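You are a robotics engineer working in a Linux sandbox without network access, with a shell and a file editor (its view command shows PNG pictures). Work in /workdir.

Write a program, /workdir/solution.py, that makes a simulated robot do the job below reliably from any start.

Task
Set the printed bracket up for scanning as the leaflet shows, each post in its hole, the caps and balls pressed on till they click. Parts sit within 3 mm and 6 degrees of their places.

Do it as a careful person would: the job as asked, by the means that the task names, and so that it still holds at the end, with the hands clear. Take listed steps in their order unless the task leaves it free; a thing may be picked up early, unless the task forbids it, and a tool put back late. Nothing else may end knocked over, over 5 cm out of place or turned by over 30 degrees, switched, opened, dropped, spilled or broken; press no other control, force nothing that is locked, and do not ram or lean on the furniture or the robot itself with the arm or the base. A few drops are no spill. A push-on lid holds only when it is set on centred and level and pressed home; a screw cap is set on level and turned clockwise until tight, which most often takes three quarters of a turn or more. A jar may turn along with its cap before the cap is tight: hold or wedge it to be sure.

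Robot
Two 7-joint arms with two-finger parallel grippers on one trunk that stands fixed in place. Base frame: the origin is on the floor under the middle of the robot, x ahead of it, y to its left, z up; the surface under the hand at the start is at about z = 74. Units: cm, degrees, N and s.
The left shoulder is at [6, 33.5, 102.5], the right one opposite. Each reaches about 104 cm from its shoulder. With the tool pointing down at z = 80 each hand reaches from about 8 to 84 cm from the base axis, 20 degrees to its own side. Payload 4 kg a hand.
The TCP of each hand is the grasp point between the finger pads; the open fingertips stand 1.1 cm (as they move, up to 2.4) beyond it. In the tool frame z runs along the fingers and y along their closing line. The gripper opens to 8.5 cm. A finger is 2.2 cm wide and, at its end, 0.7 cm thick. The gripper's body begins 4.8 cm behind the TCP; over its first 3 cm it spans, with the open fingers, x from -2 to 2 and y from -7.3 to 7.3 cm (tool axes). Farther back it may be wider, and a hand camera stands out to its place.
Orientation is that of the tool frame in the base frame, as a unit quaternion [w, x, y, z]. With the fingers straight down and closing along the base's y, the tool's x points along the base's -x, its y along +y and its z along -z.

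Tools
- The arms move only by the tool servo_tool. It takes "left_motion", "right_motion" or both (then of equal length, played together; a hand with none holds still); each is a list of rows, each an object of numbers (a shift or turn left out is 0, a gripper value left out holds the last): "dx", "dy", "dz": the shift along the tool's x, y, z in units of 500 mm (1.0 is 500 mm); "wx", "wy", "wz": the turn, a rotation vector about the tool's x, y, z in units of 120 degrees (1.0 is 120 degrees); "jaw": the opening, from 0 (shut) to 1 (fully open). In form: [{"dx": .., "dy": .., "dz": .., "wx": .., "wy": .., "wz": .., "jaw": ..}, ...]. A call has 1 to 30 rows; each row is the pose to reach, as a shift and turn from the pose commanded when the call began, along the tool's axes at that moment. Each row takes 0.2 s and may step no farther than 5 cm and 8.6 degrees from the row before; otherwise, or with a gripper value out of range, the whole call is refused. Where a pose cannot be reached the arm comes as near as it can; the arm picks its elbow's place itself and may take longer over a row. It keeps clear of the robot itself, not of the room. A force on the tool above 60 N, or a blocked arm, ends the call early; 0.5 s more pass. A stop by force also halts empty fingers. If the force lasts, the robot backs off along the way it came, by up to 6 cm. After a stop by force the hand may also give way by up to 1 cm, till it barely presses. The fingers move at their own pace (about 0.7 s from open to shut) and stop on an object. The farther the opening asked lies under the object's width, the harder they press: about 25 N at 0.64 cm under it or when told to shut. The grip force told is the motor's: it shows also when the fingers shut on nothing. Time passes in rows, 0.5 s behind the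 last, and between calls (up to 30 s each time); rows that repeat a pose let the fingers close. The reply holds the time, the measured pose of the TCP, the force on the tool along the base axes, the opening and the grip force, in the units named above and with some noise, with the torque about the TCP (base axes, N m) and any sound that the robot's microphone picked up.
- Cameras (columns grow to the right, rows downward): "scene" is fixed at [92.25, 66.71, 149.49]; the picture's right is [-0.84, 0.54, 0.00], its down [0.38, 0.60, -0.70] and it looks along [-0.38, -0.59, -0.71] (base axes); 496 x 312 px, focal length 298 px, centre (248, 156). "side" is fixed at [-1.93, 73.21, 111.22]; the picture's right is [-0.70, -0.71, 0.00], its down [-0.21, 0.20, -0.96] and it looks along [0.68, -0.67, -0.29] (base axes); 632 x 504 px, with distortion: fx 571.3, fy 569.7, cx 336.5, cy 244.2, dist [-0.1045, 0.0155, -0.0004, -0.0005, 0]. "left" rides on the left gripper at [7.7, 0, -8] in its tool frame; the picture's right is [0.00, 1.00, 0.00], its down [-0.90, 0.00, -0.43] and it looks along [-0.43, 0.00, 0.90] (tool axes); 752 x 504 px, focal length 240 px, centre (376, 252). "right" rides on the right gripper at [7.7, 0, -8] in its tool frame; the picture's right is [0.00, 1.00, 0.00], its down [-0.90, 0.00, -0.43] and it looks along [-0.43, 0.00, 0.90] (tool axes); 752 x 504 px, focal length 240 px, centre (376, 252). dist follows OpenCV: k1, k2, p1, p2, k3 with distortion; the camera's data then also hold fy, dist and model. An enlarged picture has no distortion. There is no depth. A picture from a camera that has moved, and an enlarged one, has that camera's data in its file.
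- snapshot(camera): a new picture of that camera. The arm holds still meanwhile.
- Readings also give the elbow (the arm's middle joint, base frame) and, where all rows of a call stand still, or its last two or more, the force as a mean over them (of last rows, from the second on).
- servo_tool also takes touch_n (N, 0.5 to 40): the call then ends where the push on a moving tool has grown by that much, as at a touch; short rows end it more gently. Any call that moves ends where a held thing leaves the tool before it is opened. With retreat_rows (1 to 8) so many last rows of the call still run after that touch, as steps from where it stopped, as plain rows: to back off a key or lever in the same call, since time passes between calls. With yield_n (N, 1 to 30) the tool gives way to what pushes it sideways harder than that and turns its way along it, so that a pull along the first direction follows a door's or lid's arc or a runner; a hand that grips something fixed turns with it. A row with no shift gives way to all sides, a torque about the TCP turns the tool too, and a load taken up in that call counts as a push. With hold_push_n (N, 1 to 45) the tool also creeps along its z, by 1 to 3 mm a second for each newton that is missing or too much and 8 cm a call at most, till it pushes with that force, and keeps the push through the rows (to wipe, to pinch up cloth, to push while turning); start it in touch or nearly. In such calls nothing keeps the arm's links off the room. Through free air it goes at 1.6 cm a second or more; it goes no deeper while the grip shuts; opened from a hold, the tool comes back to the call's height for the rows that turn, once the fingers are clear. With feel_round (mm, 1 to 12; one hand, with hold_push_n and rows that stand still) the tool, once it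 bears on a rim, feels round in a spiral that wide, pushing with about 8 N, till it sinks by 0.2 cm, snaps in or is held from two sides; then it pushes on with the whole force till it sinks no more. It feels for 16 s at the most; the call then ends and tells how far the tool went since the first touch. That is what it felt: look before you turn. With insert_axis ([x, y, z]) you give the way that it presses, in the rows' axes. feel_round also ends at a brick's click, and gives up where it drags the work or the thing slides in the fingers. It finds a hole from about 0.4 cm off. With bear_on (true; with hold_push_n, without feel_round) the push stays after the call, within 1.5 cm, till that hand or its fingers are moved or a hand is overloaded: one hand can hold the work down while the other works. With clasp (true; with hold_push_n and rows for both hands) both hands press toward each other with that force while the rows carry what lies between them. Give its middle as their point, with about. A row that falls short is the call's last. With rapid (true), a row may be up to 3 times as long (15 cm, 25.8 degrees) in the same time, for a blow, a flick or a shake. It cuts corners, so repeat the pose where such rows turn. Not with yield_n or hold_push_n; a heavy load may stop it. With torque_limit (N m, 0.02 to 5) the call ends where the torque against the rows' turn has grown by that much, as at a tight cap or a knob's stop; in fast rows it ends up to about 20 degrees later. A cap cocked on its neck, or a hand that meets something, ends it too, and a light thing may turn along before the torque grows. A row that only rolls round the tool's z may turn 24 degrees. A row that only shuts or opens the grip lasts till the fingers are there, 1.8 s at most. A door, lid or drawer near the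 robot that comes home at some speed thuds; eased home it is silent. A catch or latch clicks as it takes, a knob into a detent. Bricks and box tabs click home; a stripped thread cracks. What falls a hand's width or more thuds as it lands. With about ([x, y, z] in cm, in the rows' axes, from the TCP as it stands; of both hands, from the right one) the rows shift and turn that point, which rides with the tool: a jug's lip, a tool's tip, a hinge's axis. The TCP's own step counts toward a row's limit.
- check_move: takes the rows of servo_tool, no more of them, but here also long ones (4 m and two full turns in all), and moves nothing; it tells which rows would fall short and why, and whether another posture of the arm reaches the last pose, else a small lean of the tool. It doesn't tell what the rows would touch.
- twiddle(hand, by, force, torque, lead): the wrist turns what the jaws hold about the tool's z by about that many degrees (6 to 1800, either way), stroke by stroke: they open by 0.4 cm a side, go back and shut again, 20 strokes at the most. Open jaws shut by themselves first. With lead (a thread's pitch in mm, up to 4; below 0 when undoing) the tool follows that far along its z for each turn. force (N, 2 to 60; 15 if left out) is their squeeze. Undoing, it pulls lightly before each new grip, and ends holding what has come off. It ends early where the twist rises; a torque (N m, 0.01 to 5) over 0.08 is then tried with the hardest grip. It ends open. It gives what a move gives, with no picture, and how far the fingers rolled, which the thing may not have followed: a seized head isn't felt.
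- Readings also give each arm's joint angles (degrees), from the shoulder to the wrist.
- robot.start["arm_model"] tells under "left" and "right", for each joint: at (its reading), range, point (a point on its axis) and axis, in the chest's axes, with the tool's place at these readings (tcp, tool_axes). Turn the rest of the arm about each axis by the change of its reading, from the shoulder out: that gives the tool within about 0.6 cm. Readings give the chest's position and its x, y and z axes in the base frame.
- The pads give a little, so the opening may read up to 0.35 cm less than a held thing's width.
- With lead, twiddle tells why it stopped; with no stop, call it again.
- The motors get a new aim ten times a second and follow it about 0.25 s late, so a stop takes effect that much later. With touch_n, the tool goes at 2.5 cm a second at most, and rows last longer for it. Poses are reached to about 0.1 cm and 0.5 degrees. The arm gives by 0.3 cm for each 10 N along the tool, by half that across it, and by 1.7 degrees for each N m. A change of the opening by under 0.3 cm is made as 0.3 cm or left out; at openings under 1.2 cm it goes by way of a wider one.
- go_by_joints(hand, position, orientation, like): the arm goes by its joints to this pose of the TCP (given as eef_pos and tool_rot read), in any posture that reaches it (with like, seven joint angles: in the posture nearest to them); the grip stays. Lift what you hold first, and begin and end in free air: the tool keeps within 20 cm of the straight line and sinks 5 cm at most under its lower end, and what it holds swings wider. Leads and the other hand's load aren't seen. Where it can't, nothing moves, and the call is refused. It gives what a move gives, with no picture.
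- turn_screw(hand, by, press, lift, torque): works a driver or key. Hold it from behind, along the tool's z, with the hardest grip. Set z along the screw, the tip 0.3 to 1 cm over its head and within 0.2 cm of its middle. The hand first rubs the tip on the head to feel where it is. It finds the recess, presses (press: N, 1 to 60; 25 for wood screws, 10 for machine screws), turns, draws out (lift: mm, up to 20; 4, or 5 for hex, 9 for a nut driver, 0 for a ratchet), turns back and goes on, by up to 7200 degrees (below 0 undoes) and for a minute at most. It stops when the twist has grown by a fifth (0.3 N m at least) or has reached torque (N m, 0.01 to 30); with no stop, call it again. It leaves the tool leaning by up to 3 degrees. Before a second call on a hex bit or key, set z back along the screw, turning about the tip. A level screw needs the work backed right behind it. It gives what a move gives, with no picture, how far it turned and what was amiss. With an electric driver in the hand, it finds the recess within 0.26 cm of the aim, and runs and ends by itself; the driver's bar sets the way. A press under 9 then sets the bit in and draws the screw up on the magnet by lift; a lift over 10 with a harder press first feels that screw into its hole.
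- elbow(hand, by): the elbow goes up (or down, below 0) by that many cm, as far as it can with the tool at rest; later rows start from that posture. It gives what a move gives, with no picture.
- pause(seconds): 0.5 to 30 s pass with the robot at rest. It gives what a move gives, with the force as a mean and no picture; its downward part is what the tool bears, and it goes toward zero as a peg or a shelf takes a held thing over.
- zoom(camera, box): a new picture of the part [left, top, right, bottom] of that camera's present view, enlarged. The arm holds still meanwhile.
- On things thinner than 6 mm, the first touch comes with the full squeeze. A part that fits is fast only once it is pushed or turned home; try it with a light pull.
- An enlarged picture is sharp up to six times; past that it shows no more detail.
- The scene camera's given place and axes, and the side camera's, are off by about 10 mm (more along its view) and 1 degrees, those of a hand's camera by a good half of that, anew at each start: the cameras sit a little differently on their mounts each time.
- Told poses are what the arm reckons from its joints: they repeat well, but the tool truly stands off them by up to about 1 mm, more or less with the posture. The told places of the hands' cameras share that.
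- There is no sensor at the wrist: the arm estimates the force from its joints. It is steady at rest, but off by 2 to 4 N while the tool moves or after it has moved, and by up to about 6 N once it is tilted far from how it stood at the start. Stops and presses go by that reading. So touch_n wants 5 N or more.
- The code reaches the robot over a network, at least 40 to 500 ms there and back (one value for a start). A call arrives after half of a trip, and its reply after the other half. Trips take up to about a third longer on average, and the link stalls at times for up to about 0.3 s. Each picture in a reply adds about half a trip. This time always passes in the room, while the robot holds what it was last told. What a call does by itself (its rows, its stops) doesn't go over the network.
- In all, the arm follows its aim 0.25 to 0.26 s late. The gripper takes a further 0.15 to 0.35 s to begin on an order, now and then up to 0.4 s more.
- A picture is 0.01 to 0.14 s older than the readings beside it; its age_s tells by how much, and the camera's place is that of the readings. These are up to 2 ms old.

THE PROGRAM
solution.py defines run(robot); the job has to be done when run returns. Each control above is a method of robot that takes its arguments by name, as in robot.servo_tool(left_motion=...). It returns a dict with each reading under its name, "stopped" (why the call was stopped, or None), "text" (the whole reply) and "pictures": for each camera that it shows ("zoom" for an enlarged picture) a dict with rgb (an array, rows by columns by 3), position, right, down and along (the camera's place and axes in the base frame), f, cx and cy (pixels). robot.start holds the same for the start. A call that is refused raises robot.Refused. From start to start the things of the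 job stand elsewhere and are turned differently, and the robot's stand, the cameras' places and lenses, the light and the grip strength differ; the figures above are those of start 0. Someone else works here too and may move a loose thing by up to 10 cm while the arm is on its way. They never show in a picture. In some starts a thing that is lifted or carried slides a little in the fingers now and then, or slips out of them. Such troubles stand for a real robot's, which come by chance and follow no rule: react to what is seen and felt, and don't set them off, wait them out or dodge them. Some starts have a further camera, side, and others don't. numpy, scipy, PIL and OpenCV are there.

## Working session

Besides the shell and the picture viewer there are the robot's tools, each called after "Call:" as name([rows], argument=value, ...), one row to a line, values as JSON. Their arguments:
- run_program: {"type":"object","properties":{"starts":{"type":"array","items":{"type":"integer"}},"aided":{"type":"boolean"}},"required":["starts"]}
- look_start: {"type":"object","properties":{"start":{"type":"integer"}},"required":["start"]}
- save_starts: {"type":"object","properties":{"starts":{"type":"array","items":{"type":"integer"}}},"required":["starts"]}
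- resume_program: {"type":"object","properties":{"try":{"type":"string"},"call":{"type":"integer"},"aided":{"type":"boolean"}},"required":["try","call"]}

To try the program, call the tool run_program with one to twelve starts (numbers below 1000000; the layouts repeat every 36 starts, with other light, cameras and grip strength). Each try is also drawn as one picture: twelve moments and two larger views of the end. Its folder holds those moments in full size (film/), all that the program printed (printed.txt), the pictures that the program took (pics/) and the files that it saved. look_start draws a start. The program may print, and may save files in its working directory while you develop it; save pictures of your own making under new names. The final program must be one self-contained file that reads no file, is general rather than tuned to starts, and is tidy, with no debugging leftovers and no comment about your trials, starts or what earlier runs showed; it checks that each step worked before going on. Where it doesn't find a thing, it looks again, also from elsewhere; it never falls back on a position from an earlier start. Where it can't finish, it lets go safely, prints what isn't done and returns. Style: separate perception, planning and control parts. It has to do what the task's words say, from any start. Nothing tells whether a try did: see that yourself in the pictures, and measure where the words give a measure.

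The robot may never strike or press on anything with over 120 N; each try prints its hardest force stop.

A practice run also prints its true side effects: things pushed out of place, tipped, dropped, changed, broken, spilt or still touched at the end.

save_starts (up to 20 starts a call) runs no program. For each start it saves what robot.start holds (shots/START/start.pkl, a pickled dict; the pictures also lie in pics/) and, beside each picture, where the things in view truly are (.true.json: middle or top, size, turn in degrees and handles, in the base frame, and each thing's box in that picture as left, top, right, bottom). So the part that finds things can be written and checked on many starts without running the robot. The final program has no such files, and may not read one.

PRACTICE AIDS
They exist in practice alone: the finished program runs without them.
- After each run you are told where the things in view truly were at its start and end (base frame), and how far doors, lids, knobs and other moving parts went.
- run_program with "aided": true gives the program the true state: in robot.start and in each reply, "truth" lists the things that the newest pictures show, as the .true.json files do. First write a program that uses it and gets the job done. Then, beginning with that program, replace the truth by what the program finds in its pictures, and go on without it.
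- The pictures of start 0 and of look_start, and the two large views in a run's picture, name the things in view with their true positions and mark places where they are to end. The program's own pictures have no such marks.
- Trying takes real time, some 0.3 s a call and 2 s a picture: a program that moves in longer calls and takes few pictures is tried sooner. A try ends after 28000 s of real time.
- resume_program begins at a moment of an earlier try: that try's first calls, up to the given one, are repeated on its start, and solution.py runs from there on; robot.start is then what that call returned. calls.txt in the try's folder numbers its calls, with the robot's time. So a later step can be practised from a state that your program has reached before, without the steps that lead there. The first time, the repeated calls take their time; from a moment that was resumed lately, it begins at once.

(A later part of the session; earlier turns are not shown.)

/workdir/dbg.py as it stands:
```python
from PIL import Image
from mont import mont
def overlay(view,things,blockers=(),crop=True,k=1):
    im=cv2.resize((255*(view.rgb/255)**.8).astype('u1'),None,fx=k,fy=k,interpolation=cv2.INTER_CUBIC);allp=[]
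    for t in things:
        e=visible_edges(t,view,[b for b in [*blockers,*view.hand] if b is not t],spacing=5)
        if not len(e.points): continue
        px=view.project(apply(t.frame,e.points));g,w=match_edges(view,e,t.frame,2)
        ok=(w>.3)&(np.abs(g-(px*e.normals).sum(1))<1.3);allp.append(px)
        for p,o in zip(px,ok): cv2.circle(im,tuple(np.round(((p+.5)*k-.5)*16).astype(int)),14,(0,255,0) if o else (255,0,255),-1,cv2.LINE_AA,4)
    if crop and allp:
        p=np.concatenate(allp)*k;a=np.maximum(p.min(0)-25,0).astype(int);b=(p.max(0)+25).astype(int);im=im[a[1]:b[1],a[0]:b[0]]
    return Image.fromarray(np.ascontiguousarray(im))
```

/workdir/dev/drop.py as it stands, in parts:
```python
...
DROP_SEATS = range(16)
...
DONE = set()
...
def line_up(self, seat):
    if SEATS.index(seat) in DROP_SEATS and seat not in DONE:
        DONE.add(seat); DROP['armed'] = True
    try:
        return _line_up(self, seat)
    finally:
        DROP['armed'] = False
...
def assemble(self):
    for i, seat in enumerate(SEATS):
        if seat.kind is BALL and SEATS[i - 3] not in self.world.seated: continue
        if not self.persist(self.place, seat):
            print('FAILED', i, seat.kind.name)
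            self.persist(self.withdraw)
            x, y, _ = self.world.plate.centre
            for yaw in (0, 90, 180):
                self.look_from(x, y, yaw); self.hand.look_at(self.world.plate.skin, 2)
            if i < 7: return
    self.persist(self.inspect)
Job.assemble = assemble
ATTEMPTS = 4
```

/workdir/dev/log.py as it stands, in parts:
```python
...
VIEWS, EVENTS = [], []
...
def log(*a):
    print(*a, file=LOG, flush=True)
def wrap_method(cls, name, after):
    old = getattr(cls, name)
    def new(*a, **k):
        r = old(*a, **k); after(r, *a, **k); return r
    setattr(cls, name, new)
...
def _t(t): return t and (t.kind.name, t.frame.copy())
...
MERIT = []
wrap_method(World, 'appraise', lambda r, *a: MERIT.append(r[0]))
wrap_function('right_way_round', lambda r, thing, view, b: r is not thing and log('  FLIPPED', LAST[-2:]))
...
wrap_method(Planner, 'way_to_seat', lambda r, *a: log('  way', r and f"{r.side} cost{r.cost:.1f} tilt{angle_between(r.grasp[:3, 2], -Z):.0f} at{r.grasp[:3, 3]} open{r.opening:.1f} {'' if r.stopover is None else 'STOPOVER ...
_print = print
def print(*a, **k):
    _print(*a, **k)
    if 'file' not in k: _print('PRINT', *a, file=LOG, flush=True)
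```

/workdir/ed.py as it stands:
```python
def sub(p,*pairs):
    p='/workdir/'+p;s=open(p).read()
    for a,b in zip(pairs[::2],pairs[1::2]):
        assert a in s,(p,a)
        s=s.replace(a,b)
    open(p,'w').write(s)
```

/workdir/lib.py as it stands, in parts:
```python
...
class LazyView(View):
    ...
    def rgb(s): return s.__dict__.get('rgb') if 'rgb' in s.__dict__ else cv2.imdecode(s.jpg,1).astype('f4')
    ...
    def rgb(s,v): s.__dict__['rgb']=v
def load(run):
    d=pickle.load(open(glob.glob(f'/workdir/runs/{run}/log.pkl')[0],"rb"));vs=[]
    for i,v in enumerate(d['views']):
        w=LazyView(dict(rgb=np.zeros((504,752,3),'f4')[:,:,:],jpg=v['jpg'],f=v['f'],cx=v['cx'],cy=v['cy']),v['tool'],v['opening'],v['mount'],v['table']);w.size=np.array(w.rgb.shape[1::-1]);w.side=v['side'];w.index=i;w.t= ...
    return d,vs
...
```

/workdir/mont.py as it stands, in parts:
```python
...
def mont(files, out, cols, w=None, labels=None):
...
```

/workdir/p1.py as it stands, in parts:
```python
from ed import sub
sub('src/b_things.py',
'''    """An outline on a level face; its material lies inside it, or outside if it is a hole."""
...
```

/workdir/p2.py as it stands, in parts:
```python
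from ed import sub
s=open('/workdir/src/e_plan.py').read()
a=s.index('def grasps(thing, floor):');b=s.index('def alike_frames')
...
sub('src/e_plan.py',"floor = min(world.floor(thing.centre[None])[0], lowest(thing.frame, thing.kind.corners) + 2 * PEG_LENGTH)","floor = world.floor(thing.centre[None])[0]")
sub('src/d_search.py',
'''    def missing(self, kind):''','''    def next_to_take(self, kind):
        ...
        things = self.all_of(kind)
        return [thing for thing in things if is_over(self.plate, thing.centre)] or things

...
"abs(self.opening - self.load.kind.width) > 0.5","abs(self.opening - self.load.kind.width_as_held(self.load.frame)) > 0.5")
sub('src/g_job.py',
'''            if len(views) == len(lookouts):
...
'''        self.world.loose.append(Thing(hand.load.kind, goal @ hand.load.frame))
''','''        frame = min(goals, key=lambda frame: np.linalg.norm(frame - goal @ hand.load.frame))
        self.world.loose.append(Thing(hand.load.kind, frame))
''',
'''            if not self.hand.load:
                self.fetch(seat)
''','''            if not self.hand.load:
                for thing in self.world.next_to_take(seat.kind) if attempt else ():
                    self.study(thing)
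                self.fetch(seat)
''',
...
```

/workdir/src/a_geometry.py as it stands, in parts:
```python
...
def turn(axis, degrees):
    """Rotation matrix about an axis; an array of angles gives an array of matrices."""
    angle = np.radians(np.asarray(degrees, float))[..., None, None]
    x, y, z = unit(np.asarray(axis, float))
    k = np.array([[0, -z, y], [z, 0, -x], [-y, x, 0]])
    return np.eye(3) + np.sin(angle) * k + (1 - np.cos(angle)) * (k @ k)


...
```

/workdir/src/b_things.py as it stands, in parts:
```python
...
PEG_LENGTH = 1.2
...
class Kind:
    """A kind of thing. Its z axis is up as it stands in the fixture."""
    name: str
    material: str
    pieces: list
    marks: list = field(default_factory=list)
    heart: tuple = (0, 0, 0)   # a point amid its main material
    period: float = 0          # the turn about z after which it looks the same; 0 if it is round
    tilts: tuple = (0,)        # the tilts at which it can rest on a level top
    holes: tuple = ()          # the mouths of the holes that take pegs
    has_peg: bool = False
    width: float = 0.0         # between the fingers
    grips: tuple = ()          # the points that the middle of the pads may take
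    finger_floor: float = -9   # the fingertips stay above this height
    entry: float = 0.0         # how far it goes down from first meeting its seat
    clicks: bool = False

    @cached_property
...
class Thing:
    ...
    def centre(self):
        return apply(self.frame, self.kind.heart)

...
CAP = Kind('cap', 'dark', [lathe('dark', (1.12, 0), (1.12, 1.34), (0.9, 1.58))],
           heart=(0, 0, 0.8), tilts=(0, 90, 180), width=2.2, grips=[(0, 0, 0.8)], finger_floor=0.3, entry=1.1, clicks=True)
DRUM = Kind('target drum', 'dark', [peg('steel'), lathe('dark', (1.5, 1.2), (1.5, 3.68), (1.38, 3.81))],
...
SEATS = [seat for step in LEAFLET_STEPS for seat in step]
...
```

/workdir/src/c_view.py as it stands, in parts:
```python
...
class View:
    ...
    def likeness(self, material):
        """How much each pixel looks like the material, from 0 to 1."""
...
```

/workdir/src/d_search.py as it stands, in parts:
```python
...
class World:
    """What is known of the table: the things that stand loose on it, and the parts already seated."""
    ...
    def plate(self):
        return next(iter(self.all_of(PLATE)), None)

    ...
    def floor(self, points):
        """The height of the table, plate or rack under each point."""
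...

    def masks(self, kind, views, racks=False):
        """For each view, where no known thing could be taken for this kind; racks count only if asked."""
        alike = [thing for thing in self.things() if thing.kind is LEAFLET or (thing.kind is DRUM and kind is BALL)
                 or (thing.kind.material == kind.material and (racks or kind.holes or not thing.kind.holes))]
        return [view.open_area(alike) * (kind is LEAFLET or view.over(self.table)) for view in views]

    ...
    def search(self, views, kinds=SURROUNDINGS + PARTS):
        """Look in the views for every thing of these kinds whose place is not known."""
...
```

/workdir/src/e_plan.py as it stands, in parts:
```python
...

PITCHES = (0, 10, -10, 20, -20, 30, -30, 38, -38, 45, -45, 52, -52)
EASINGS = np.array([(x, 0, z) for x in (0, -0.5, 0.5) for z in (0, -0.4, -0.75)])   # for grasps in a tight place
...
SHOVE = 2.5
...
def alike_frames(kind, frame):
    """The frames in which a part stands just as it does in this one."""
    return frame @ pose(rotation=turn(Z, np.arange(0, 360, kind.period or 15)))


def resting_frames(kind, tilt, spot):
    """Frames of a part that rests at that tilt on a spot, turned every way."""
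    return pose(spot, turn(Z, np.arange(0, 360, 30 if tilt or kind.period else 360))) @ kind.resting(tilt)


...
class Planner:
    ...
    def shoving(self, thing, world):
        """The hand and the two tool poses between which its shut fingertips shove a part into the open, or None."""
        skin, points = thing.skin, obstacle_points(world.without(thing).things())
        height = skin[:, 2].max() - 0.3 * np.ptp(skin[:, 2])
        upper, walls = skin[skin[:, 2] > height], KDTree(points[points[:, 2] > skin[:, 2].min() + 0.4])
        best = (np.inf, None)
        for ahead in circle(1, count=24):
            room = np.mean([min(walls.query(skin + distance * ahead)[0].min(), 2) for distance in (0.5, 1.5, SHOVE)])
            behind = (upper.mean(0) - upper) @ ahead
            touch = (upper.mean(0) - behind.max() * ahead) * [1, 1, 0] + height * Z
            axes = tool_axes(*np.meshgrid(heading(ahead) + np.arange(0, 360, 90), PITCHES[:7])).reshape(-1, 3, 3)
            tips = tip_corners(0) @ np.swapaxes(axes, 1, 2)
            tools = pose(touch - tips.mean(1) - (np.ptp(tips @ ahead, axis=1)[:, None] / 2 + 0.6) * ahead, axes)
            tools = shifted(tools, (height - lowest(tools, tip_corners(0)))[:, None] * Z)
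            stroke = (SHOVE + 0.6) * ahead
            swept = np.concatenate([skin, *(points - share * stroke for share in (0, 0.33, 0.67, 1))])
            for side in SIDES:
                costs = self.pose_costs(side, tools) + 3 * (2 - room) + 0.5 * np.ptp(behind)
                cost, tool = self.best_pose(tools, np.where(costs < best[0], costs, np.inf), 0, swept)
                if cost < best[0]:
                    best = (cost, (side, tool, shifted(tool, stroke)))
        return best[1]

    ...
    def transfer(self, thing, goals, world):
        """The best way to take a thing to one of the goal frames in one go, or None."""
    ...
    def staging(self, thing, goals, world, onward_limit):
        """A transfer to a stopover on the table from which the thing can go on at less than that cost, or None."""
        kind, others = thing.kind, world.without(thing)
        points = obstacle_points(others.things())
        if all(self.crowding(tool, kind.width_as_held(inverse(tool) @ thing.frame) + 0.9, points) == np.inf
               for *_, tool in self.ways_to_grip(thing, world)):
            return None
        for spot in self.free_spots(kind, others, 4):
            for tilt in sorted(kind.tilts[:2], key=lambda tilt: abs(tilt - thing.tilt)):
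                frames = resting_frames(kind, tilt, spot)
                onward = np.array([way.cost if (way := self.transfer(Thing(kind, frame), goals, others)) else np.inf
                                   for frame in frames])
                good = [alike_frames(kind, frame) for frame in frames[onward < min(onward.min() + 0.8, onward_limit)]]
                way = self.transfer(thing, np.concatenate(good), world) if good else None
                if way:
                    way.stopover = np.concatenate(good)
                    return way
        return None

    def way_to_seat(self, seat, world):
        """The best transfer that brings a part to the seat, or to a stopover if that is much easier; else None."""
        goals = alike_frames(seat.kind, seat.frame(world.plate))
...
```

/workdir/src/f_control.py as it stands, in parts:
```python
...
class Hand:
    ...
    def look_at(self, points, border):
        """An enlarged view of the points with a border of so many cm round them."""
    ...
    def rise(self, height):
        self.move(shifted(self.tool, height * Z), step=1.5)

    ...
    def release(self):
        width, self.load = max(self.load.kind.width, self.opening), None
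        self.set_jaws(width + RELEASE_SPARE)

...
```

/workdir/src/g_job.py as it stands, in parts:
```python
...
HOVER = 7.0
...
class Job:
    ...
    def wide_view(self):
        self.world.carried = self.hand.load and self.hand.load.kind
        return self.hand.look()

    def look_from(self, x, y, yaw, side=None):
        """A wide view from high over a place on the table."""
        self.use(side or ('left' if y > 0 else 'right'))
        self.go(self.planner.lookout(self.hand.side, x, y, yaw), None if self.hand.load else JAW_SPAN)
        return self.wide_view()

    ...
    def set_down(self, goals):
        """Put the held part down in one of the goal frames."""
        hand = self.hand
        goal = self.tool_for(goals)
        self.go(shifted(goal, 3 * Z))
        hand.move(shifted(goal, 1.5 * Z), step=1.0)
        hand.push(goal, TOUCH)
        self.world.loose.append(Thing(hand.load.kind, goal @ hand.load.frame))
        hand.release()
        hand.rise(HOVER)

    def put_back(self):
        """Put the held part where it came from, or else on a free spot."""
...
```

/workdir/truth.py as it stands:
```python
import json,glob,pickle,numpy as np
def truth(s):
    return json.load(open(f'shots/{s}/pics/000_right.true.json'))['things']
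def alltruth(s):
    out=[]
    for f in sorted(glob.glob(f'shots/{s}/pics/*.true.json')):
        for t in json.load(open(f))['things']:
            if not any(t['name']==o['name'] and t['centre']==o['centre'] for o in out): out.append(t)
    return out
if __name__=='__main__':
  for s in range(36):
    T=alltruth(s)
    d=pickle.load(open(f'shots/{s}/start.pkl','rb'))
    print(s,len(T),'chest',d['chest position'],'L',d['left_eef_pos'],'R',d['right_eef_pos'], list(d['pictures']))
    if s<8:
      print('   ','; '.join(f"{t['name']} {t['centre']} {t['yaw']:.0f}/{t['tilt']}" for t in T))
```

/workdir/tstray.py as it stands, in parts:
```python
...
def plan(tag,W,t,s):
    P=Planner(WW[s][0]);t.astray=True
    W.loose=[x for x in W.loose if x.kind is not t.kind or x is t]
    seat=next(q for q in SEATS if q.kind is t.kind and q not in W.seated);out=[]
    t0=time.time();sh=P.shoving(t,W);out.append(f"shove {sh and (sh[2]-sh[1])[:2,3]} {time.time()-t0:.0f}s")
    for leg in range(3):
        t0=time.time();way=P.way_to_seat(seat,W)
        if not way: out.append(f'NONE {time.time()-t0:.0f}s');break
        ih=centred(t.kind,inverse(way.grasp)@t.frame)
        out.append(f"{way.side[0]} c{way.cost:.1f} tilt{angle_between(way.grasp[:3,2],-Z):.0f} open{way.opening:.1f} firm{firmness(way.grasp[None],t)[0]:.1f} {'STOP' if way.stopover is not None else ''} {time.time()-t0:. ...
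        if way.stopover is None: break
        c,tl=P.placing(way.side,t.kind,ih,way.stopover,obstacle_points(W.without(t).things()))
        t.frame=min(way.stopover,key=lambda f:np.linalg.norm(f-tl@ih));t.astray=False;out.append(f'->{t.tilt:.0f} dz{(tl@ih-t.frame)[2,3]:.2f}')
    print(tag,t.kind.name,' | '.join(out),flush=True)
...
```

```bash
cd /workdir && cat > p3.py <<'E'
from ed import sub
sub('src/b_things.py',
"    holes: tuple = ()          # the mouths","    tipping: float = 0         # how far off such a tilt it may be let go and still fall into it\n    holes: tuple = ()          # the mouths",
"tilts=(0, 90, 180), width=2.2,","tilts=(0, 90, 180), tipping=30, width=2.2,")
sub('src/e_plan.py',
"np.arange(0, 360, 90), PITCHES[:7])","np.arange(0, 360, 90), PITCHES)",
'''                frames = resting_frames(kind, tilt, spot)
                onward = np.array([way.cost if (way := self.transfer(Thing(kind, frame), goals, others)) else np.inf
                                   for frame in frames])
                good = [alike_frames(kind, frame) for frame in frames[onward < min(onward.min() + 0.8, onward_limit)]]
                way = self.transfer(thing, np.concatenate(good), world) if good else None
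                if way:
                    way.stopover = np.concatenate(good)
                    return way
        return None
''','''                onward = np.array([way.cost if (way := self.transfer(Thing(kind, frame), goals, others)) else np.inf
                                   for frame in resting_frames(kind, tilt, spot)[:None if tilt or kind.period else 1]])
                good = np.resize((onward < min(onward.min() + 0.8, onward_limit)) | (thing.tilt > 150), len(YAWS))
                frames = [alike_frames(kind, frame) for off in sorted({-kind.tipping, 0, kind.tipping})
                          for frame in resting_frames(kind, tilt + off, spot)[good]]
                way = self.transfer(thing, np.concatenate(frames), world) if frames else None
                if way:
                    way.stopover = np.concatenate(frames)
                    return way
        return None
''',
"turn(Z, np.arange(0, 360, 30 if tilt or kind.period else 360)))","turn(Z, YAWS))",
"PITCHES = (0,","YAWS = np.arange(0, 360, 30)\nPITCHES = (0,")
sub('src/g_job.py',
'''        frame = min(goals, key=lambda frame: np.linalg.norm(frame - goal @ hand.load.frame))
        self.world.loose.append(Thing(hand.load.kind, frame))
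        hand.release()
        hand.rise(HOVER)
''','''        hand.release()
        hand.rise(HOVER)
        self.world.search([self.wide_view()])
''',
'''                for thing in self.world.next_to_take(seat.kind) if attempt else ():
                    self.study(thing)
''','''                for thing in self.world.next_to_take(seat.kind) if attempt % 2 else ():
                    if not self.world.in_hole(thing):
                        self.study(thing)
''')
sub('src/d_search.py',
'''    def masks(self, kind''','''    def in_hole(self, thing):
        return thing.tilt < 5 and thing.frame[2, 3] < self.floor(thing.centre[None])[0] - PEG_LENGTH / 2

    def masks(self, kind''',
"if is_over(self.plate, thing.centre)] or things","if self.plate and is_over(self.plate, thing.centre)] or things")
E
python p3.py; sed -i 's/t.frame=min(way.stopover,key=lambda f:np.linalg.norm(f-tl@ih));t.astray=False;out.append(f.->{t.tilt:.0f} dz{(tl@ih-t.frame)\[2,3\]:.2f}.)/t.frame=min(way.stopover,key=lambda f:np.linalg.norm(f-tl@ih));t.astray=False;out.append(f"->{t.tilt:.0f} dz{(tl@ih-t.frame)[2,3]:.2f} tool{angle_between(tl[:3,2],-Z):.0f}");k=min(t.kind.tilts,key=lambda a:abs(a-t.tilt));t.frame=pose((*t.centre[:2],74),turn(Z,heading(t.frame[:3,2])))@t.kind.resting(k)/; s/range(3)/range(4)/' tstray.py; python tstray.py 2>&1 | cut -c1-300
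```

```text
1 cap shove [3.1 0. ] 14s | r c4.4 tilt10 open4.0 firm0.4  25s
3 cap shove [ 0.  -3.1] 13s | r c4.1 tilt10 open4.0 firm0.6 STOP 27s | ->120 dz0.00 tool50 | r c2.5 tilt20 open4.0 firm0.6 STOP 6s | ->30 dz0.00 tool40 | r c0.3 tilt0 open4.0 firm0.6  0s
4 target drum shove [0.  3.1] 7s | r c3.5 tilt10 open4.8 firm0.5  34s
5 long stem shove [2.68 1.55] 8s | l c5.7 tilt30 open2.2 firm1.0 STOP 87s | ->93 dz0.00 tool4 | r c5.7 tilt30 open3.1 firm0.5  0s
6 cap shove [0.  3.1] 1s | r c1.7 tilt10 open4.0 firm0.5  2s
7 long stem shove [-2.99 -0.8 ] 1s | l c6.5 tilt45 open3.1 firm0.5 STOP 43s | ->0 dz0.00 tool48 | r c0.5 tilt10 open3.1 firm1.0  0s
[66.11 15.95 75.1 ] 90.0 t9 rest post shove [ 0.8  -2.99] 3s | NONE 5s
[48.55  1.32 75.1 ] 90.00000000000001 10 rest post shove [2.19 2.19] 3s | l c2.3 tilt0 open6.0 firm1.0 STOP 12s | ->90 dz0.00 tool0 | r c5.4 tilt38 open4.0 firm0.3  0s
[45.55 -9.91 78.14] 0.0 13 ball shove None 19s | NONE 26s
[ 60.77 -10.69  77.4 ] 76.4 14 ball shove [-0.8   2.99] 13s | l c6.8 tilt30 open3.7 firm0.4 STOP 12s | ->76 dz0.00 tool30 | l c3.4 tilt38 open4.6 firm1.0  0s
[ 67.4  -38.5   75.81] 180.0 14 target drum shove [ 1.55 -2.68] 2s | r c4.7 tilt45 open4.8 firm1.0 STOP 19s | ->90 dz0.00 tool45 | r c4.7 tilt45 open4.8 firm1.0  1s
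[42. -5. 75.] 90.0 11 strap shove [0.  3.1] 1s | NONE 0s
```

```bash
cd /workdir && cat > p4.py <<'E'
from ed import sub
sub('src/b_things.py',
"    tipping: float = 0         # how far off such a tilt it may be let go and still fall into it\n","    tipping: tuple = (0, 0)    # how far past the first two of these it may be let go and still fall back\n",
"tipping=30,","tipping=(35, 15),")
sub('src/e_plan.py',
"for tilt in sorted(kind.tilts[:2], key=lambda tilt: abs(tilt - thing.tilt)):","for tilt, tipping in sorted(zip(kind.tilts, kind.tipping), key=lambda pair: abs(pair[0] - thing.tilt)):",
"for off in sorted({-kind.tipping, 0, kind.tipping})","for past in {0, tipping}",
"tilt + off,","tilt + past,")
sub('dev/log.py',
"_print = print","""wrap_method(Planner, 'shoving', lambda r, P, thing, w: log('  SHOVE', thing.centre, r and (r[0], r[1][:3, 3], r[2][:3, 3])))
_study = World.study
def study(self, thing, views):
    old = list(self.loose); _study(self, thing, views)
    new = [t for t in self.loose if t not in old]
    for v in views: EVENTS.append(('study', v.index, _t(thing), _t(new[0]) if new else None))
    log('  STUDY', thing.kind.name, thing.centre, round(thing.tilt), '->', [(t.centre, round(t.tilt)) for t in new], f'{max(MERIT[-25:]):.2f}')
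World.study = study
_print = print""")
sub('dev/drop.py',"ATTEMPTS = 4","ATTEMPTS = 8",
"""    if SEATS.index(seat) in DROP_SEATS and seat not in DONE:""","""    if SEATS.index(seat) in DROP_SEATS and seat not in DONE:""",
"""            x, y, _ = self.world.plate.centre
            for yaw in (0, 90, 180):
                self.look_from(x, y, yaw); self.hand.look_at(self.world.plate.skin, 2)
""","")
E
python p4.py; python tstray.py 2>&1 | cut -c1-300 | sed -n 2p; ./mk.sh dev/log.py dev/drop.py dev/full.py
```

```text
3 cap shove [ 0.  -3.1] 14s | r c7.0 tilt20 open4.0 firm0.5 STOP 40s | ->105 dz0.00 tool55 | r c2.0 tilt20 open4.0 firm0.6 STOP 5s | ->35 dz0.00 tool35 | r c0.3 tilt0 open4.0 firm0.6  0s
```

Call:
run_program(starts=[15,16,17,18,19,20])

```text
start 15: the program ran to its end; ended at 161 s after 49 calls; force stops 0; side effects: none; picture: runs/016_start15/film.png
truly, at the start (base frame, cm): hole plate middle [64.0, 4.7, 75.0], turned -93.0 degrees; rest post middle [65.3, 47.2, 76.1], turned -18.0 degrees; rest post middle [47.8, 23.1, 76.1], turned -68.0 degrees; rest post middle [47.0, 39.5, 76.1], turned -10.0 degrees; clamp post middle [50.1, 1.4, 76.9], turned 5.0 degrees; clamp post middle [78.7, 38.0, 76.9], turned 56.0 degrees; printed bracket middle [69.6, 26.1, 75.7], turned -106.0 degrees; clamp strap middle [74.7, -16.2, 74.5], turned -145.0 degrees; long stem middle [53.1, -17.9, 79.2], turned -88.0 degrees; long stem middle [53.4, -27.0, 79.2], turned -88.0 degrees; short stem middle [59.9, -29.8, 76.5], turned 16.0 degrees; target drum middle [65.7, -23.5, 75.9], turned -89.0 degrees; clamp cap middle [59.1, 41.4, 74.8], turned 168.0 degrees; clamp cap middle [81.1, 43.4, 74.8], turned -5.0 degrees; reference ball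 middle [36.1, -18.1, 75.3], turned -161.0 degrees; reference ball middle [77.8, -0.4, 75.3], turned 159.0 degrees
truly, at the end (base frame, cm): hole plate middle [64.0, 4.7, 75.0], turned -93.0 degrees; rest post middle [61.0, 23.8, 75.1], turned -51.0 degrees; rest post middle [47.8, 23.1, 76.1], turned -68.0 degrees; rest post middle [47.0, 39.5, 76.1], turned -10.0 degrees; clamp post middle [50.1, 1.4, 76.9], turned 5.0 degrees; clamp post middle [78.7, 38.0, 76.9], turned 56.0 degrees; printed bracket middle [69.7, 26.1, 75.7], turned -105.0 degrees; clamp strap middle [74.7, -16.2, 74.5], turned -145.0 degrees; long stem middle [53.1, -17.9, 79.2], turned -88.0 degrees; long stem middle [53.4, -27.0, 79.2], turned -88.0 degrees; short stem middle [59.9, -29.8, 76.5], turned 16.0 degrees; target drum middle [65.7, -23.5, 75.9], turned -89.0 degrees; clamp cap middle [59.1, 41.4, 74.8], turned 168.0 degrees; clamp cap middle [81.1, 43.4, 74.8], turned -5.0 degrees; reference ball middle [36.1, -18.1, 75.3], turned -161.0 degrees; reference ball middle [77.8, -0.4, 75.3], turned 159.0 degrees
Setback: dropped on purpose.
Not done: step 1, a rest post is not on its seat.
Not done: step 1, a rest post is not on its seat.
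Not done: step 1, a rest post is not on its seat.
Not done: step 2, a clamp post is not on its seat.
Not done: step 2, a clamp post is not on its seat.
Not done: step 3, a bracket is not on its seat.
Not done: step 4, a strap is not on its seat.
Not done: step 5, a cap is not on its seat.
Not done: step 5, a cap is not on its seat.
Not done: step 6, a target drum is not on its seat.
Not done: step 7, a short stem is not on its seat.
Not done: step 7, a long stem is not on its seat.
Not done: step 7, a long stem is not on its seat.
Not done: step 8, a ball is not on its seat.
Not done: step 8, a ball is not on its seat.
Not done: step 8, a ball is not on its seat.
0 of 16 parts are on their seats.
Traceback (most recent call last):
  File "solution.py", line 2115, in run
    _run(robot)
    ~~~~^^^^^^^
  File "solution.py", line 1967, in run
    job.assemble()
    ~~~~~~~~~~~~^^
  File "solution.py", line 2105, in assemble
    if not self.persist(self.place, seat):
           ~~~~~~~~~~~~^^^^^^^^^^^^^^^^^^
  File "solution.py", line 1937, in persist
    step(*details, attempt)
    ~~~~^^^^^^^^^^^^^^^^^^^
  File "solution.py", line 2053, in place
    log(f'SEAT {SEATS.index(seat)} {seat.kind.name} #{attempt} real {time.time() - T0:.0f}'); _place(self, seat, attempt)
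                                                                                              ~~~~~~^^^^^^^^^^^^^^^^^^^^^
  File "solution.py", line 1887, in place
    self.study(thing)
    ~~~~~~~~~~^^^^^^^
  File "solution.py", line 1711, in study
    self.world.study(thing, views)
    ~~~~~~~~~~~~~~~~^^^^^^^^^^^^^^
  File "solution.py", line 2061, in study
    old = list(self.loose); _study(self, thing, views)
                            ~~~~~~^^^^^^^^^^^^^^^^^^^^
  File "solution.py", line 880, in study
    found = [self.appraise(guess, views, masks, askew=True) for guess in askew_guesses(thing, views, masks, floor)]
             ~~~~~~~~~~~~~^^^^^^^^^^^^^^^^^^^^^^^^^^^^^^^^^
  File "solution.py", line 1984, in new
    r = old(*a, **k); after(r, *a, **k); return r
                      ~~~~~^^^^^^^^^^^^
TypeError: <lambda>() got an unexpected keyword argument 'askew'

real 208

start 16: the program ran to its end; ended at 140 s after 43 calls; force stops 0; side effects: none; picture: runs/016_start16/film.png
truly, at the start (base frame, cm): hole plate middle [46.8, 3.8, 75.0], turned 14.0 degrees; rest post middle [67.1, 13.6, 76.1], turned 7.0 degrees; rest post middle [70.4, 7.5, 76.1], turned -113.0 degrees; rest post middle [79.8, 0.3, 76.1], turned 31.0 degrees; clamp post middle [73.5, 32.8, 76.9], turned 76.0 degrees; clamp post middle [69.1, -3.0, 76.9], turned 180.0 degrees; printed bracket middle [43.2, 30.8, 75.7], turned 76.0 degrees; clamp strap middle [68.4, -16.3, 74.5], turned -8.0 degrees; long stem middle [54.7, -22.4, 79.2], turned -88.0 degrees; long stem middle [55.0, -31.6, 79.2], turned -88.0 degrees; short stem middle [79.2, -5.1, 76.5], turned -35.0 degrees; target drum middle [46.0, -33.4, 75.9], turned -117.0 degrees; clamp cap middle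 [67.6, 47.3, 74.8], turned -66.0 degrees; clamp cap middle [74.0, 2.3, 74.8], turned -4.0 degrees; reference ball middle [73.6, -32.4, 75.3], turned -41.0 degrees; reference ball middle [54.1, -13.8, 75.3], turned -44.0 degrees
truly, at the end (base frame, cm): hole plate middle [46.8, 3.8, 75.0], turned 14.0 degrees; rest post middle [49.2, 4.3, 78.1], turned 12.0 degrees; rest post middle [70.4, 7.5, 76.1], turned -113.0 degrees; rest post middle [79.8, 0.3, 76.1], turned 31.0 degrees; clamp post middle [73.5, 32.8, 76.9], turned 76.0 degrees; clamp post middle [69.1, -3.0, 76.9], turned 180.0 degrees; printed bracket middle [43.2, 30.8, 75.7], turned 76.0 degrees; clamp strap middle [68.4, -16.3, 74.5], turned -8.0 degrees; long stem middle [54.7, -22.4, 79.2], turned -88.0 degrees; long stem middle [55.0, -31.6, 79.2], turned -88.0 degrees; short stem middle [79.2, -5.1, 76.5], turned -35.0 degrees; target drum middle [46.0, -33.4, 75.9], turned -117.0 degrees; clamp cap middle [67.6, 47.3, 74.8], turned -66.0 degrees; clamp cap middle [74.0, 2.3, 74.8], turned -4.0 degrees; reference ball middle [73.6, -32.4, 75.3], turned -41.0 degrees; reference ball middle [54.1, -13.8, 75.3], turned -44.0 degrees
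Setback: dropped on purpose.
Not done: step 1, a rest post is not on its seat.
Not done: step 1, a rest post is not on its seat.
Not done: step 1, a rest post is not on its seat.
Not done: step 2, a clamp post is not on its seat.
Not done: step 2, a clamp post is not on its seat.
Not done: step 3, a bracket is not on its seat.
Not done: step 4, a strap is not on its seat.
Not done: step 5, a cap is not on its seat.
Not done: step 5, a cap is not on its seat.
Not done: step 6, a target drum is not on its seat.
Not done: step 7, a short stem is not on its seat.
Not done: step 7, a long stem is not on its seat.
Not done: step 7, a long stem is not on its seat.
Not done: step 8, a ball is not on its seat.
Not done: step 8, a ball is not on its seat.
Not done: step 8, a ball is not on its seat.
0 of 16 parts are on their seats.
Traceback (most recent call last):
  File "solution.py", line 2115, in run
    _run(robot)
    ~~~~^^^^^^^
  File "solution.py", line 1967, in run
    job.assemble()
    ~~~~~~~~~~~~^^
  File "solution.py", line 2105, in assemble
    if not self.persist(self.place, seat):
           ~~~~~~~~~~~~^^^^^^^^^^^^^^^^^^
  File "solution.py", line 1937, in persist
    step(*details, attempt)
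    ~~~~^^^^^^^^^^^^^^^^^^^
  File "solution.py", line 2053, in place
    log(f'SEAT {SEATS.index(seat)} {seat.kind.name} #{attempt} real {time.time() - T0:.0f}'); _place(self, seat, attempt)
                                                                                              ~~~~~~^^^^^^^^^^^^^^^^^^^^^
  File "solution.py", line 1887, in place
    self.study(thing)
    ~~~~~~~~~~^^^^^^^
  File "solution.py", line 1711, in study
    self.world.study(thing, views)
    ~~~~~~~~~~~~~~~~^^^^^^^^^^^^^^
  File "solution.py", line 2061, in study
    old = list(self.loose); _study(self, thing, views)
                            ~~~~~~^^^^^^^^^^^^^^^^^^^^
  File "solution.py", line 880, in study
    found = [self.appraise(guess, views, masks, askew=True) for guess in askew_guesses(thing, views, masks, floor)]
             ~~~~~~~~~~~~~^^^^^^^^^^^^^^^^^^^^^^^^^^^^^^^^^
  File "solution.py", line 1984, in new
    r = old(*a, **k); after(r, *a, **k); return r
                      ~~~~~^^^^^^^^^^^^
TypeError: <lambda>() got an unexpected keyword argument 'askew'

real 178

start 17: the program ran to its end; ended at 143 s after 43 calls; force stops 0; side effects: none; picture: runs/016_start17/film.png
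truly, at the start (base frame, cm): hole plate middle [66.8, -0.3, 75.0], turned -75.0 degrees; rest post middle [66.4, 33.9, 76.1], turned 165.0 degrees; rest post middle [45.7, 11.9, 76.1], turned 47.0 degrees; rest post middle [63.8, 28.0, 75.1], turned -108.0 degrees; clamp post middle [72.3, 39.3, 76.9], turned -31.0 degrees; clamp post middle [51.0, 38.4, 76.9], turned -39.0 degrees; printed bracket middle [70.5, 21.7, 75.7], turned -87.0 degrees; clamp strap middle [40.0, -2.4, 74.5], turned 31.0 degrees; long stem middle [53.7, -19.4, 79.2], turned -76.0 degrees; long stem middle [56.0, -28.3, 79.2], turned -76.0 degrees; short stem middle [66.2, -30.5, 76.5], turned -168.0 degrees; target drum middle [44.4, -26.9, 75.9], turned -135.0 degrees; clamp cap middle [41.6, 21.1, 74.8], turned 126.0 degrees; clamp cap middle [73.7, 45.1, 74.8], turned -94.0 degrees; reference ball middle [72.7, -37.7, 75.3], turned 62.0 degrees; reference ball middle [73.2, -27.8, 75.3], turned -85.0 degrees
truly, at the end (base frame, cm): hole plate middle [66.8, -0.3, 75.0], turned -75.0 degrees; rest post middle [48.0, 18.4, 75.1], turned 158.0 degrees; rest post middle [45.7, 11.9, 76.1], turned 47.0 degrees; rest post middle [63.8, 28.0, 75.1], turned -108.0 degrees; clamp post middle [72.3, 39.3, 76.9], turned -31.0 degrees; clamp post middle [51.0, 38.4, 76.9], turned -39.0 degrees; printed bracket middle [70.7, 21.8, 75.7], turned -88.0 degrees; clamp strap middle [40.0, -2.4, 74.5], turned 31.0 degrees; long stem middle [53.7, -19.4, 79.2], turned -76.0 degrees; long stem middle [56.0, -28.3, 79.2], turned -76.0 degrees; short stem middle [66.2, -30.5, 76.5], turned -168.0 degrees; target drum middle [44.4, -26.9, 75.9], turned -135.0 degrees; clamp cap middle [41.6, 21.1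, 74.8], turned 126.0 degrees; clamp cap middle [73.7, 45.1, 74.8], turned -94.0 degrees; reference ball middle [72.7, -37.7, 75.3], turned 62.0 degrees; reference ball middle [73.2, -27.8, 75.3], turned -85.0 degrees
Setback: dropped on purpose.
Not done: step 1, a rest post is not on its seat.
Not done: step 1, a rest post is not on its seat.
Not done: step 1, a rest post is not on its seat.
Not done: step 2, a clamp post is not on its seat.
Not done: step 2, a clamp post is not on its seat.
Not done: step 3, a bracket is not on its seat.
Not done: step 4, a strap is not on its seat.
Not done: step 5, a cap is not on its seat.
Not done: step 5, a cap is not on its seat.
Not done: step 6, a target drum is not on its seat.
Not done: step 7, a short stem is not on its seat.
Not done: step 7, a long stem is not on its seat.
Not done: step 7, a long stem is not on its seat.
Not done: step 8, a ball is not on its seat.
Not done: step 8, a ball is not on its seat.
Not done: step 8, a ball is not on its seat.
0 of 16 parts are on their seats.
Traceback (most recent call last):
  File "solution.py", line 2115, in run
    _run(robot)
    ~~~~^^^^^^^
  File "solution.py", line 1967, in run
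    job.assemble()
    ~~~~~~~~~~~~^^
  File "solution.py", line 2105, in assemble
    if not self.persist(self.place, seat):
           ~~~~~~~~~~~~^^^^^^^^^^^^^^^^^^
  File "solution.py", line 1937, in persist
    step(*details, attempt)
    ~~~~^^^^^^^^^^^^^^^^^^^
  File "solution.py", line 2053, in place
    log(f'SEAT {SEATS.index(seat)} {seat.kind.name} #{attempt} real {time.time() - T0:.0f}'); _place(self, seat, attempt)
                                                                                              ~~~~~~^^^^^^^^^^^^^^^^^^^^^
  File "solution.py", line 1887, in place
    self.study(thing)
    ~~~~~~~~~~^^^^^^^
  File "solution.py", line 1711, in study
    self.world.study(thing, views)
    ~~~~~~~~~~~~~~~~^^^^^^^^^^^^^^
  File "solution.py", line 2061, in study
    old = list(self.loose); _study(self, thing, views)
                            ~~~~~~^^^^^^^^^^^^^^^^^^^^
  File "solution.py", line 880, in study
    found = [self.appraise(guess, views, masks, askew=True) for guess in askew_guesses(thing, views, masks, floor)]
             ~~~~~~~~~~~~~^^^^^^^^^^^^^^^^^^^^^^^^^^^^^^^^^
  File "solution.py", line 1984, in new
    r = old(*a, **k); after(r, *a, **k); return r
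                      ~~~~~^^^^^^^^^^^^
TypeError: <lambda>() got an unexpected keyword argument 'askew'

real 191

start 18: the program ran to its end; ended at 139 s after 43 calls; force stops 0; side effects: none; picture: runs/016_start18/film.png
truly, at the start (base frame, cm): hole plate middle [68.3, 7.8, 75.0], turned -98.0 degrees; rest post middle [79.1, 31.8, 76.1], turned -127.0 degrees; rest post middle [70.0, 35.8, 76.1], turned -101.0 degrees; rest post middle [45.2, 5.6, 76.1], turned -50.0 degrees; clamp post middle [72.3, 25.2, 76.9], turned 97.0 degrees; clamp post middle [45.8, 36.8, 76.9], turned -29.0 degrees; printed bracket middle [42.8, 18.9, 75.7], turned 53.0 degrees; clamp strap middle [48.4, -8.4, 74.5], turned -134.0 degrees; long stem middle [56.3, -19.2, 79.2], turned -92.0 degrees; long stem middle [56.0, -28.4, 79.2], turned -92.0 degrees; short stem middle [70.7, -11.6, 76.5], turned -59.0 degrees; target drum middle [76.1, -32.2, 75.9], turned 133.0 degrees; clamp cap middle [84.6, 34.5, 74.8], turned -68.0 degrees; clamp cap middle [58.4, 43.2, 74.8], turned -128.0 degrees; reference ball middle [82.4, -25.0, 75.3], turned -152.0 degrees; reference ball middle [67.0, -34.3, 75.3], turned 84.0 degrees
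truly, at the end (base frame, cm): hole plate middle [68.3, 7.8, 75.0], turned -98.0 degrees; rest post middle [79.1, 31.8, 76.1], turned -127.0 degrees; rest post middle [68.9, 22.0, 75.1], turned -177.0 degrees; rest post middle [45.2, 5.6, 76.1], turned -50.0 degrees; clamp post middle [72.3, 25.2, 76.9], turned 97.0 degrees; clamp post middle [45.8, 36.8, 76.9], turned -29.0 degrees; printed bracket middle [42.8, 18.9, 75.7], turned 53.0 degrees; clamp strap middle [48.4, -8.4, 74.5], turned -134.0 degrees; long stem middle [56.3, -19.2, 79.2], turned -92.0 degrees; long stem middle [56.0, -28.4, 79.2], turned -92.0 degrees; short stem middle [70.7, -11.6, 76.5], turned -59.0 degrees; target drum middle [76.1, -32.2, 75.9], turned 133.0 degrees; clamp cap middle [84.6, 34.5, 74.8], turned -68.0 degrees; clamp cap middle [58.4, 43.2, 74.8], turned -128.0 degrees; reference ball middle [82.4, -25.0, 75.3], turned -152.0 degrees; reference ball middle [67.0, -34.3, 75.3], turned 84.0 degrees
Setback: dropped on purpose.
Not done: step 1, a rest post is not on its seat.
Not done: step 1, a rest post is not on its seat.
Not done: step 1, a rest post is not on its seat.
Not done: step 2, a clamp post is not on its seat.
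Not done: step 2, a clamp post is not on its seat.
Not done: step 3, a bracket is not on its seat.
Not done: step 4, a strap is not on its seat.
Not done: step 5, a cap is not on its seat.
Not done: step 5, a cap is not on its seat.
Not done: step 6, a target drum is not on its seat.
Not done: step 7, a short stem is not on its seat.
Not done: step 7, a long stem is not on its seat.
Not done: step 7, a long stem is not on its seat.
Not done: step 8, a ball is not on its seat.
Not done: step 8, a ball is not on its seat.
Not done: step 8, a ball is not on its seat.
0 of 16 parts are on their seats.
Traceback (most recent call last):
  File "solution.py", line 2115, in run
    _run(robot)
    ~~~~^^^^^^^
  File "solution.py", line 1967, in run
    job.assemble()
    ~~~~~~~~~~~~^^
  File "solution.py", line 2105, in assemble
    if not self.persist(self.place, seat):
           ~~~~~~~~~~~~^^^^^^^^^^^^^^^^^^
  File "solution.py", line 1937, in persist
    step(*details, attempt)
    ~~~~^^^^^^^^^^^^^^^^^^^
  File "solution.py", line 2053, in place
    log(f'SEAT {SEATS.index(seat)} {seat.kind.name} #{attempt} real {time.time() - T0:.0f}'); _place(self, seat, attempt)
                                                                                              ~~~~~~^^^^^^^^^^^^^^^^^^^^^
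  File "solution.py", line 1887, in place
    self.study(thing)
    ~~~~~~~~~~^^^^^^^
  File "solution.py", line 1711, in study
    self.world.study(thing, views)
    ~~~~~~~~~~~~~~~~^^^^^^^^^^^^^^
  File "solution.py", line 2061, in study
    old = list(self.loose); _study(self, thing, views)
                            ~~~~~~^^^^^^^^^^^^^^^^^^^^
  File "solution.py", line 880, in study
    found = [self.appraise(guess, views, masks, askew=True) for guess in askew_guesses(thing, views, masks, floor)]
             ~~~~~~~~~~~~~^^^^^^^^^^^^^^^^^^^^^^^^^^^^^^^^^
  File "solution.py", line 1984, in new
    r = old(*a, **k); after(r, *a, **k); return r
                      ~~~~~^^^^^^^^^^^^
TypeError: <lambda>() got an unexpected keyword argument 'askew'

real 175

start 19: the program ran to its end; ended at 1397 s after 352 calls; force stops 0; side effects: none; picture: runs/016_start19/film.png
truly, at the start (base frame, cm): hole plate middle [42.2, 5.5, 75.0], turned -60.0 degrees; rest post middle [70.9, 29.0, 76.1], turned 65.0 degrees; rest post middle [69.7, 39.5, 76.1], turned -21.0 degrees; rest post middle [62.6, 40.1, 76.1], turned 112.0 degrees; clamp post middle [76.0, 23.8, 76.9], turned 170.0 degrees; clamp post middle [65.5, 30.4, 76.9], turned -91.0 degrees; printed bracket middle [83.6, 33.3, 75.7], turned -5.0 degrees; clamp strap middle [70.0, 1.7, 74.5], turned 105.0 degrees; long stem middle [47.9, -13.8, 79.2], turned -85.0 degrees; long stem middle [48.8, -22.9, 79.2], turned -85.0 degrees; short stem middle [61.2, -15.3, 76.5], turned -19.0 degrees; target drum middle [58.7, -32.0, 75.9], turned 124.0 degrees; clamp cap middle [73.3, 10.5, 74.8], turned 123.0 degrees; clamp cap middle [52.7, 43.2, 74.8], turned 110.0 degrees; reference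 ball middle [62.8, -6.2, 75.3], turned 61.0 degrees; reference ball middle [53.5, -35.2, 75.3], turned -88.0 degrees
truly, at the end (base frame, cm): hole plate middle [42.2, 5.5, 75.0], turned -60.0 degrees; rest post middle [70.9, 29.0, 76.1], turned 65.0 degrees; rest post middle [69.7, 39.5, 76.1], turned -21.0 degrees; rest post middle [62.6, 40.1, 76.1], turned 112.0 degrees; clamp post middle [76.0, 23.8, 76.9], turned 170.0 degrees; clamp post middle [65.5, 30.4, 76.9], turned -91.0 degrees; printed bracket middle [83.6, 33.3, 75.7], turned -5.0 degrees; clamp strap middle [70.0, 1.7, 74.5], turned 105.0 degrees; long stem middle [47.9, -13.8, 79.2], turned -85.0 degrees; long stem middle [48.8, -22.9, 79.2], turned -85.0 degrees; short stem middle [61.2, -15.3, 76.5], turned -19.0 degrees; target drum middle [58.7, -32.0, 75.9], turned 124.0 degrees; clamp cap middle [73.3, 10.5, 74.8], turned 123.0 degrees; clamp cap middle [52.7, 43.2, 74.8], turned 110.0 degrees; reference ball middle [62.8, -6.2, 75.3], turned 61.0 degrees; reference ball middle [53.5, -35.2, 75.3], turned -88.0 degrees
Setback: no rest post is in sight.
Setback: no rest post is in sight.
Setback: no rest post is in sight.
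Setback: no rest post is in sight.
Setback: no rest post is in sight.
Setback: no rest post is in sight.
Setback: no rest post is in sight.
Setback: no rest post is in sight.
FAILED 0 rest post
Not done: step 1, a rest post is not on its seat.
Not done: step 1, a rest post is not on its seat.
Not done: step 1, a rest post is not on its seat.
Not done: step 2, a clamp post is not on its seat.
Not done: step 2, a clamp post is not on its seat.
Not done: step 3, a bracket is not on its seat.
Not done: step 4, a strap is not on its seat.
Not done: step 5, a cap is not on its seat.
Not done: step 5, a cap is not on its seat.
Not done: step 6, a target drum is not on its seat.
Not done: step 7, a short stem is not on its seat.
Not done: step 7, a long stem is not on its seat.
Not done: step 7, a long stem is not on its seat.
Not done: step 8, a ball is not on its seat.
Not done: step 8, a ball is not on its seat.
Not done: step 8, a ball is not on its seat.
0 of 16 parts are on their seats.
real 1544

start 20: the program ran to its end; ended at 157 s after 46 calls; force stops 0; side effects: none; picture: runs/016_start20/film.png
truly, at the start (base frame, cm): hole plate middle [69.3, 8.8, 75.0], turned -104.0 degrees; rest post middle [65.9, 50.7, 76.1], turned -37.0 degrees; rest post middle [85.2, 11.8, 76.1], turned -157.0 degrees; rest post middle [56.4, 24.1, 75.1], turned -19.0 degrees; clamp post middle [74.2, 46.6, 76.9], turned -27.0 degrees; clamp post middle [41.7, 24.4, 76.9], turned -88.0 degrees; printed bracket middle [75.7, 31.6, 75.7], turned 122.0 degrees; clamp strap middle [68.3, -24.3, 74.5], turned 103.0 degrees; long stem middle [57.5, -10.1, 79.2], turned -90.0 degrees; long stem middle [57.5, -19.3, 79.2], turned -90.0 degrees; short stem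 middle [53.5, -3.4, 76.5], turned -22.0 degrees; target drum middle [77.1, -15.8, 75.9], turned 147.0 degrees; clamp cap middle [68.5, 57.8, 74.8], turned 8.0 degrees; clamp cap middle [84.8, 45.8, 74.8], turned 164.0 degrees; reference ball middle [47.6, 9.5, 75.3], turned -99.0 degrees; reference ball middle [47.9, -7.1, 75.3], turned -64.0 degrees
truly, at the end (base frame, cm): hole plate middle [69.3, 8.8, 75.0], turned -104.0 degrees; rest post middle [67.1, 32.0, 75.1], turned 164.0 degrees; rest post middle [85.2, 11.8, 76.1], turned -157.0 degrees; rest post middle [57.7, 23.7, 75.1], turned 161.0 degrees; clamp post middle [74.2, 46.6, 76.9], turned -27.0 degrees; clamp post middle [41.7, 24.4, 76.9], turned -88.0 degrees; printed bracket middle [75.7, 31.6, 75.7], turned 122.0 degrees; clamp strap middle [68.3, -24.3, 74.5], turned 103.0 degrees; long stem middle [57.5, -10.1, 79.2], turned -90.0 degrees; long stem middle [57.5, -19.3, 79.2], turned -90.0 degrees; short stem middle [53.5, -3.4, 76.5], turned -22.0 degrees; target drum middle [77.1, -15.8, 75.9], turned 147.0 degrees; clamp cap middle [68.5, 57.8, 74.8], turned 8.0 degrees; clamp cap middle [84.8, 45.8, 74.8], turned 164.0 degrees; reference ball middle [47.6, 9.5, 75.3], turned -99.0 degrees; reference ball middle [47.9, -7.1, 75.3], turned -64.0 degrees
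Setback: dropped on purpose.
Not done: step 1, a rest post is not on its seat.
Not done: step 1, a rest post is not on its seat.
Not done: step 1, a rest post is not on its seat.
Not done: step 2, a clamp post is not on its seat.
Not done: step 2, a clamp post is not on its seat.
Not done: step 3, a bracket is not on its seat.
Not done: step 4, a strap is not on its seat.
Not done: step 5, a cap is not on its seat.
Not done: step 5, a cap is not on its seat.
Not done: step 6, a target drum is not on its seat.
Not done: step 7, a short stem is not on its seat.
Not done: step 7, a long stem is not on its seat.
Not done: step 7, a long stem is not on its seat.
Not done: step 8, a ball is not on its seat.
Not done: step 8, a ball is not on its seat.
Not done: step 8, a ball is not on its seat.
0 of 16 parts are on their seats.
Traceback (most recent call last):
  File "solution.py", line 2115, in run
    _run(robot)
    ~~~~^^^^^^^
  File "solution.py", line 1967, in run
    job.assemble()
    ~~~~~~~~~~~~^^
  File "solution.py", line 2105, in assemble
    if not self.persist(self.place, seat):
           ~~~~~~~~~~~~^^^^^^^^^^^^^^^^^^
  File "solution.py", line 1937, in persist
    step(*details, attempt)
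    ~~~~^^^^^^^^^^^^^^^^^^^
  File "solution.py", line 2053, in place
    log(f'SEAT {SEATS.index(seat)} {seat.kind.name} #{attempt} real {time.time() - T0:.0f}'); _place(self, seat, attempt)
                                                                                              ~~~~~~^^^^^^^^^^^^^^^^^^^^^
  File "solution.py", line 1887, in place
    self.study(thing)
    ~~~~~~~~~~^^^^^^^
  File "solution.py", line 1711, in study
    self.world.study(thing, views)
    ~~~~~~~~~~~~~~~~^^^^^^^^^^^^^^
  File "solution.py", line 2061, in study
    old = list(self.loose); _study(self, thing, views)
                            ~~~~~~^^^^^^^^^^^^^^^^^^^^
  File "solution.py", line 880, in study
    found = [self.appraise(guess, views, masks, askew=True) for guess in askew_guesses(thing, views, masks, floor)]
             ~~~~~~~~~~~~~^^^^^^^^^^^^^^^^^^^^^^^^^^^^^^^^^
  File "solution.py", line 1984, in new
    r = old(*a, **k); after(r, *a, **k); return r
                      ~~~~~^^^^^^^^^^^^
TypeError: <lambda>() got an unexpected keyword argument 'askew'

real 187
```

```bash
cd /workdir && sed -i "s/wrap_method(World, 'appraise', lambda r, \*a: /wrap_method(World, 'appraise', lambda r, *a, **k: /" dev/log.py; grep -E "found|PRINT Set" runs/016_start19/log.txt | head -8 | cut -c1-900; cat > t.py <<'E'
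from lib import *
d,vs=load('016_start19')
for v in vs[:2]: print(v.side,v.table_colour)
ims=[Image.fromarray(vs[i].rgb.astype('u1')) for i in (0,1,5,6)]+[Image.fromarray((vs[i].likeness('blue')*255).astype('u1')).convert('RGB') for i in (5,6)]
mont(ims,'v/a.png',2,752)
E
python t.py
```

```text
  found leaflet[86.   1.3 78.4]/0 missing ['wide rack', 'long rack', 'bracket', 'strap', 'rest post', 'short stem', 'clamp post', 'long stem', 'target drum', 'cap', 'ball']
  found wide rack[ 15.  -38.2  75.8]/0 missing ['long rack', 'bracket', 'strap', 'rest post', 'short stem', 'clamp post', 'long stem', 'target drum', 'cap', 'ball']
  found long stem[ -8.1 -70.1  79.4]/0 missing ['long rack', 'bracket', 'strap', 'rest post', 'short stem', 'clamp post', 'long stem', 'target drum', 'cap', 'ball']
  found long stem[ -7.4 -46.7  79.4]/0 missing ['long rack', 'bracket', 'strap', 'rest post', 'short stem', 'clamp post', 'target drum', 'cap', 'ball']
PRINT Setback: no rest post is in sight.
PRINT Setback: no rest post is in sight.
PRINT Setback: no rest post is in sight.
  found long rack[   7.6 -125.7   75.8]/0 missing ['bracket', 'strap', 'rest post', 'short stem', 'clamp post', 'target drum', 'cap', 'ball']
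left [133. 125. 114.]
right [134. 125. 110.]
```

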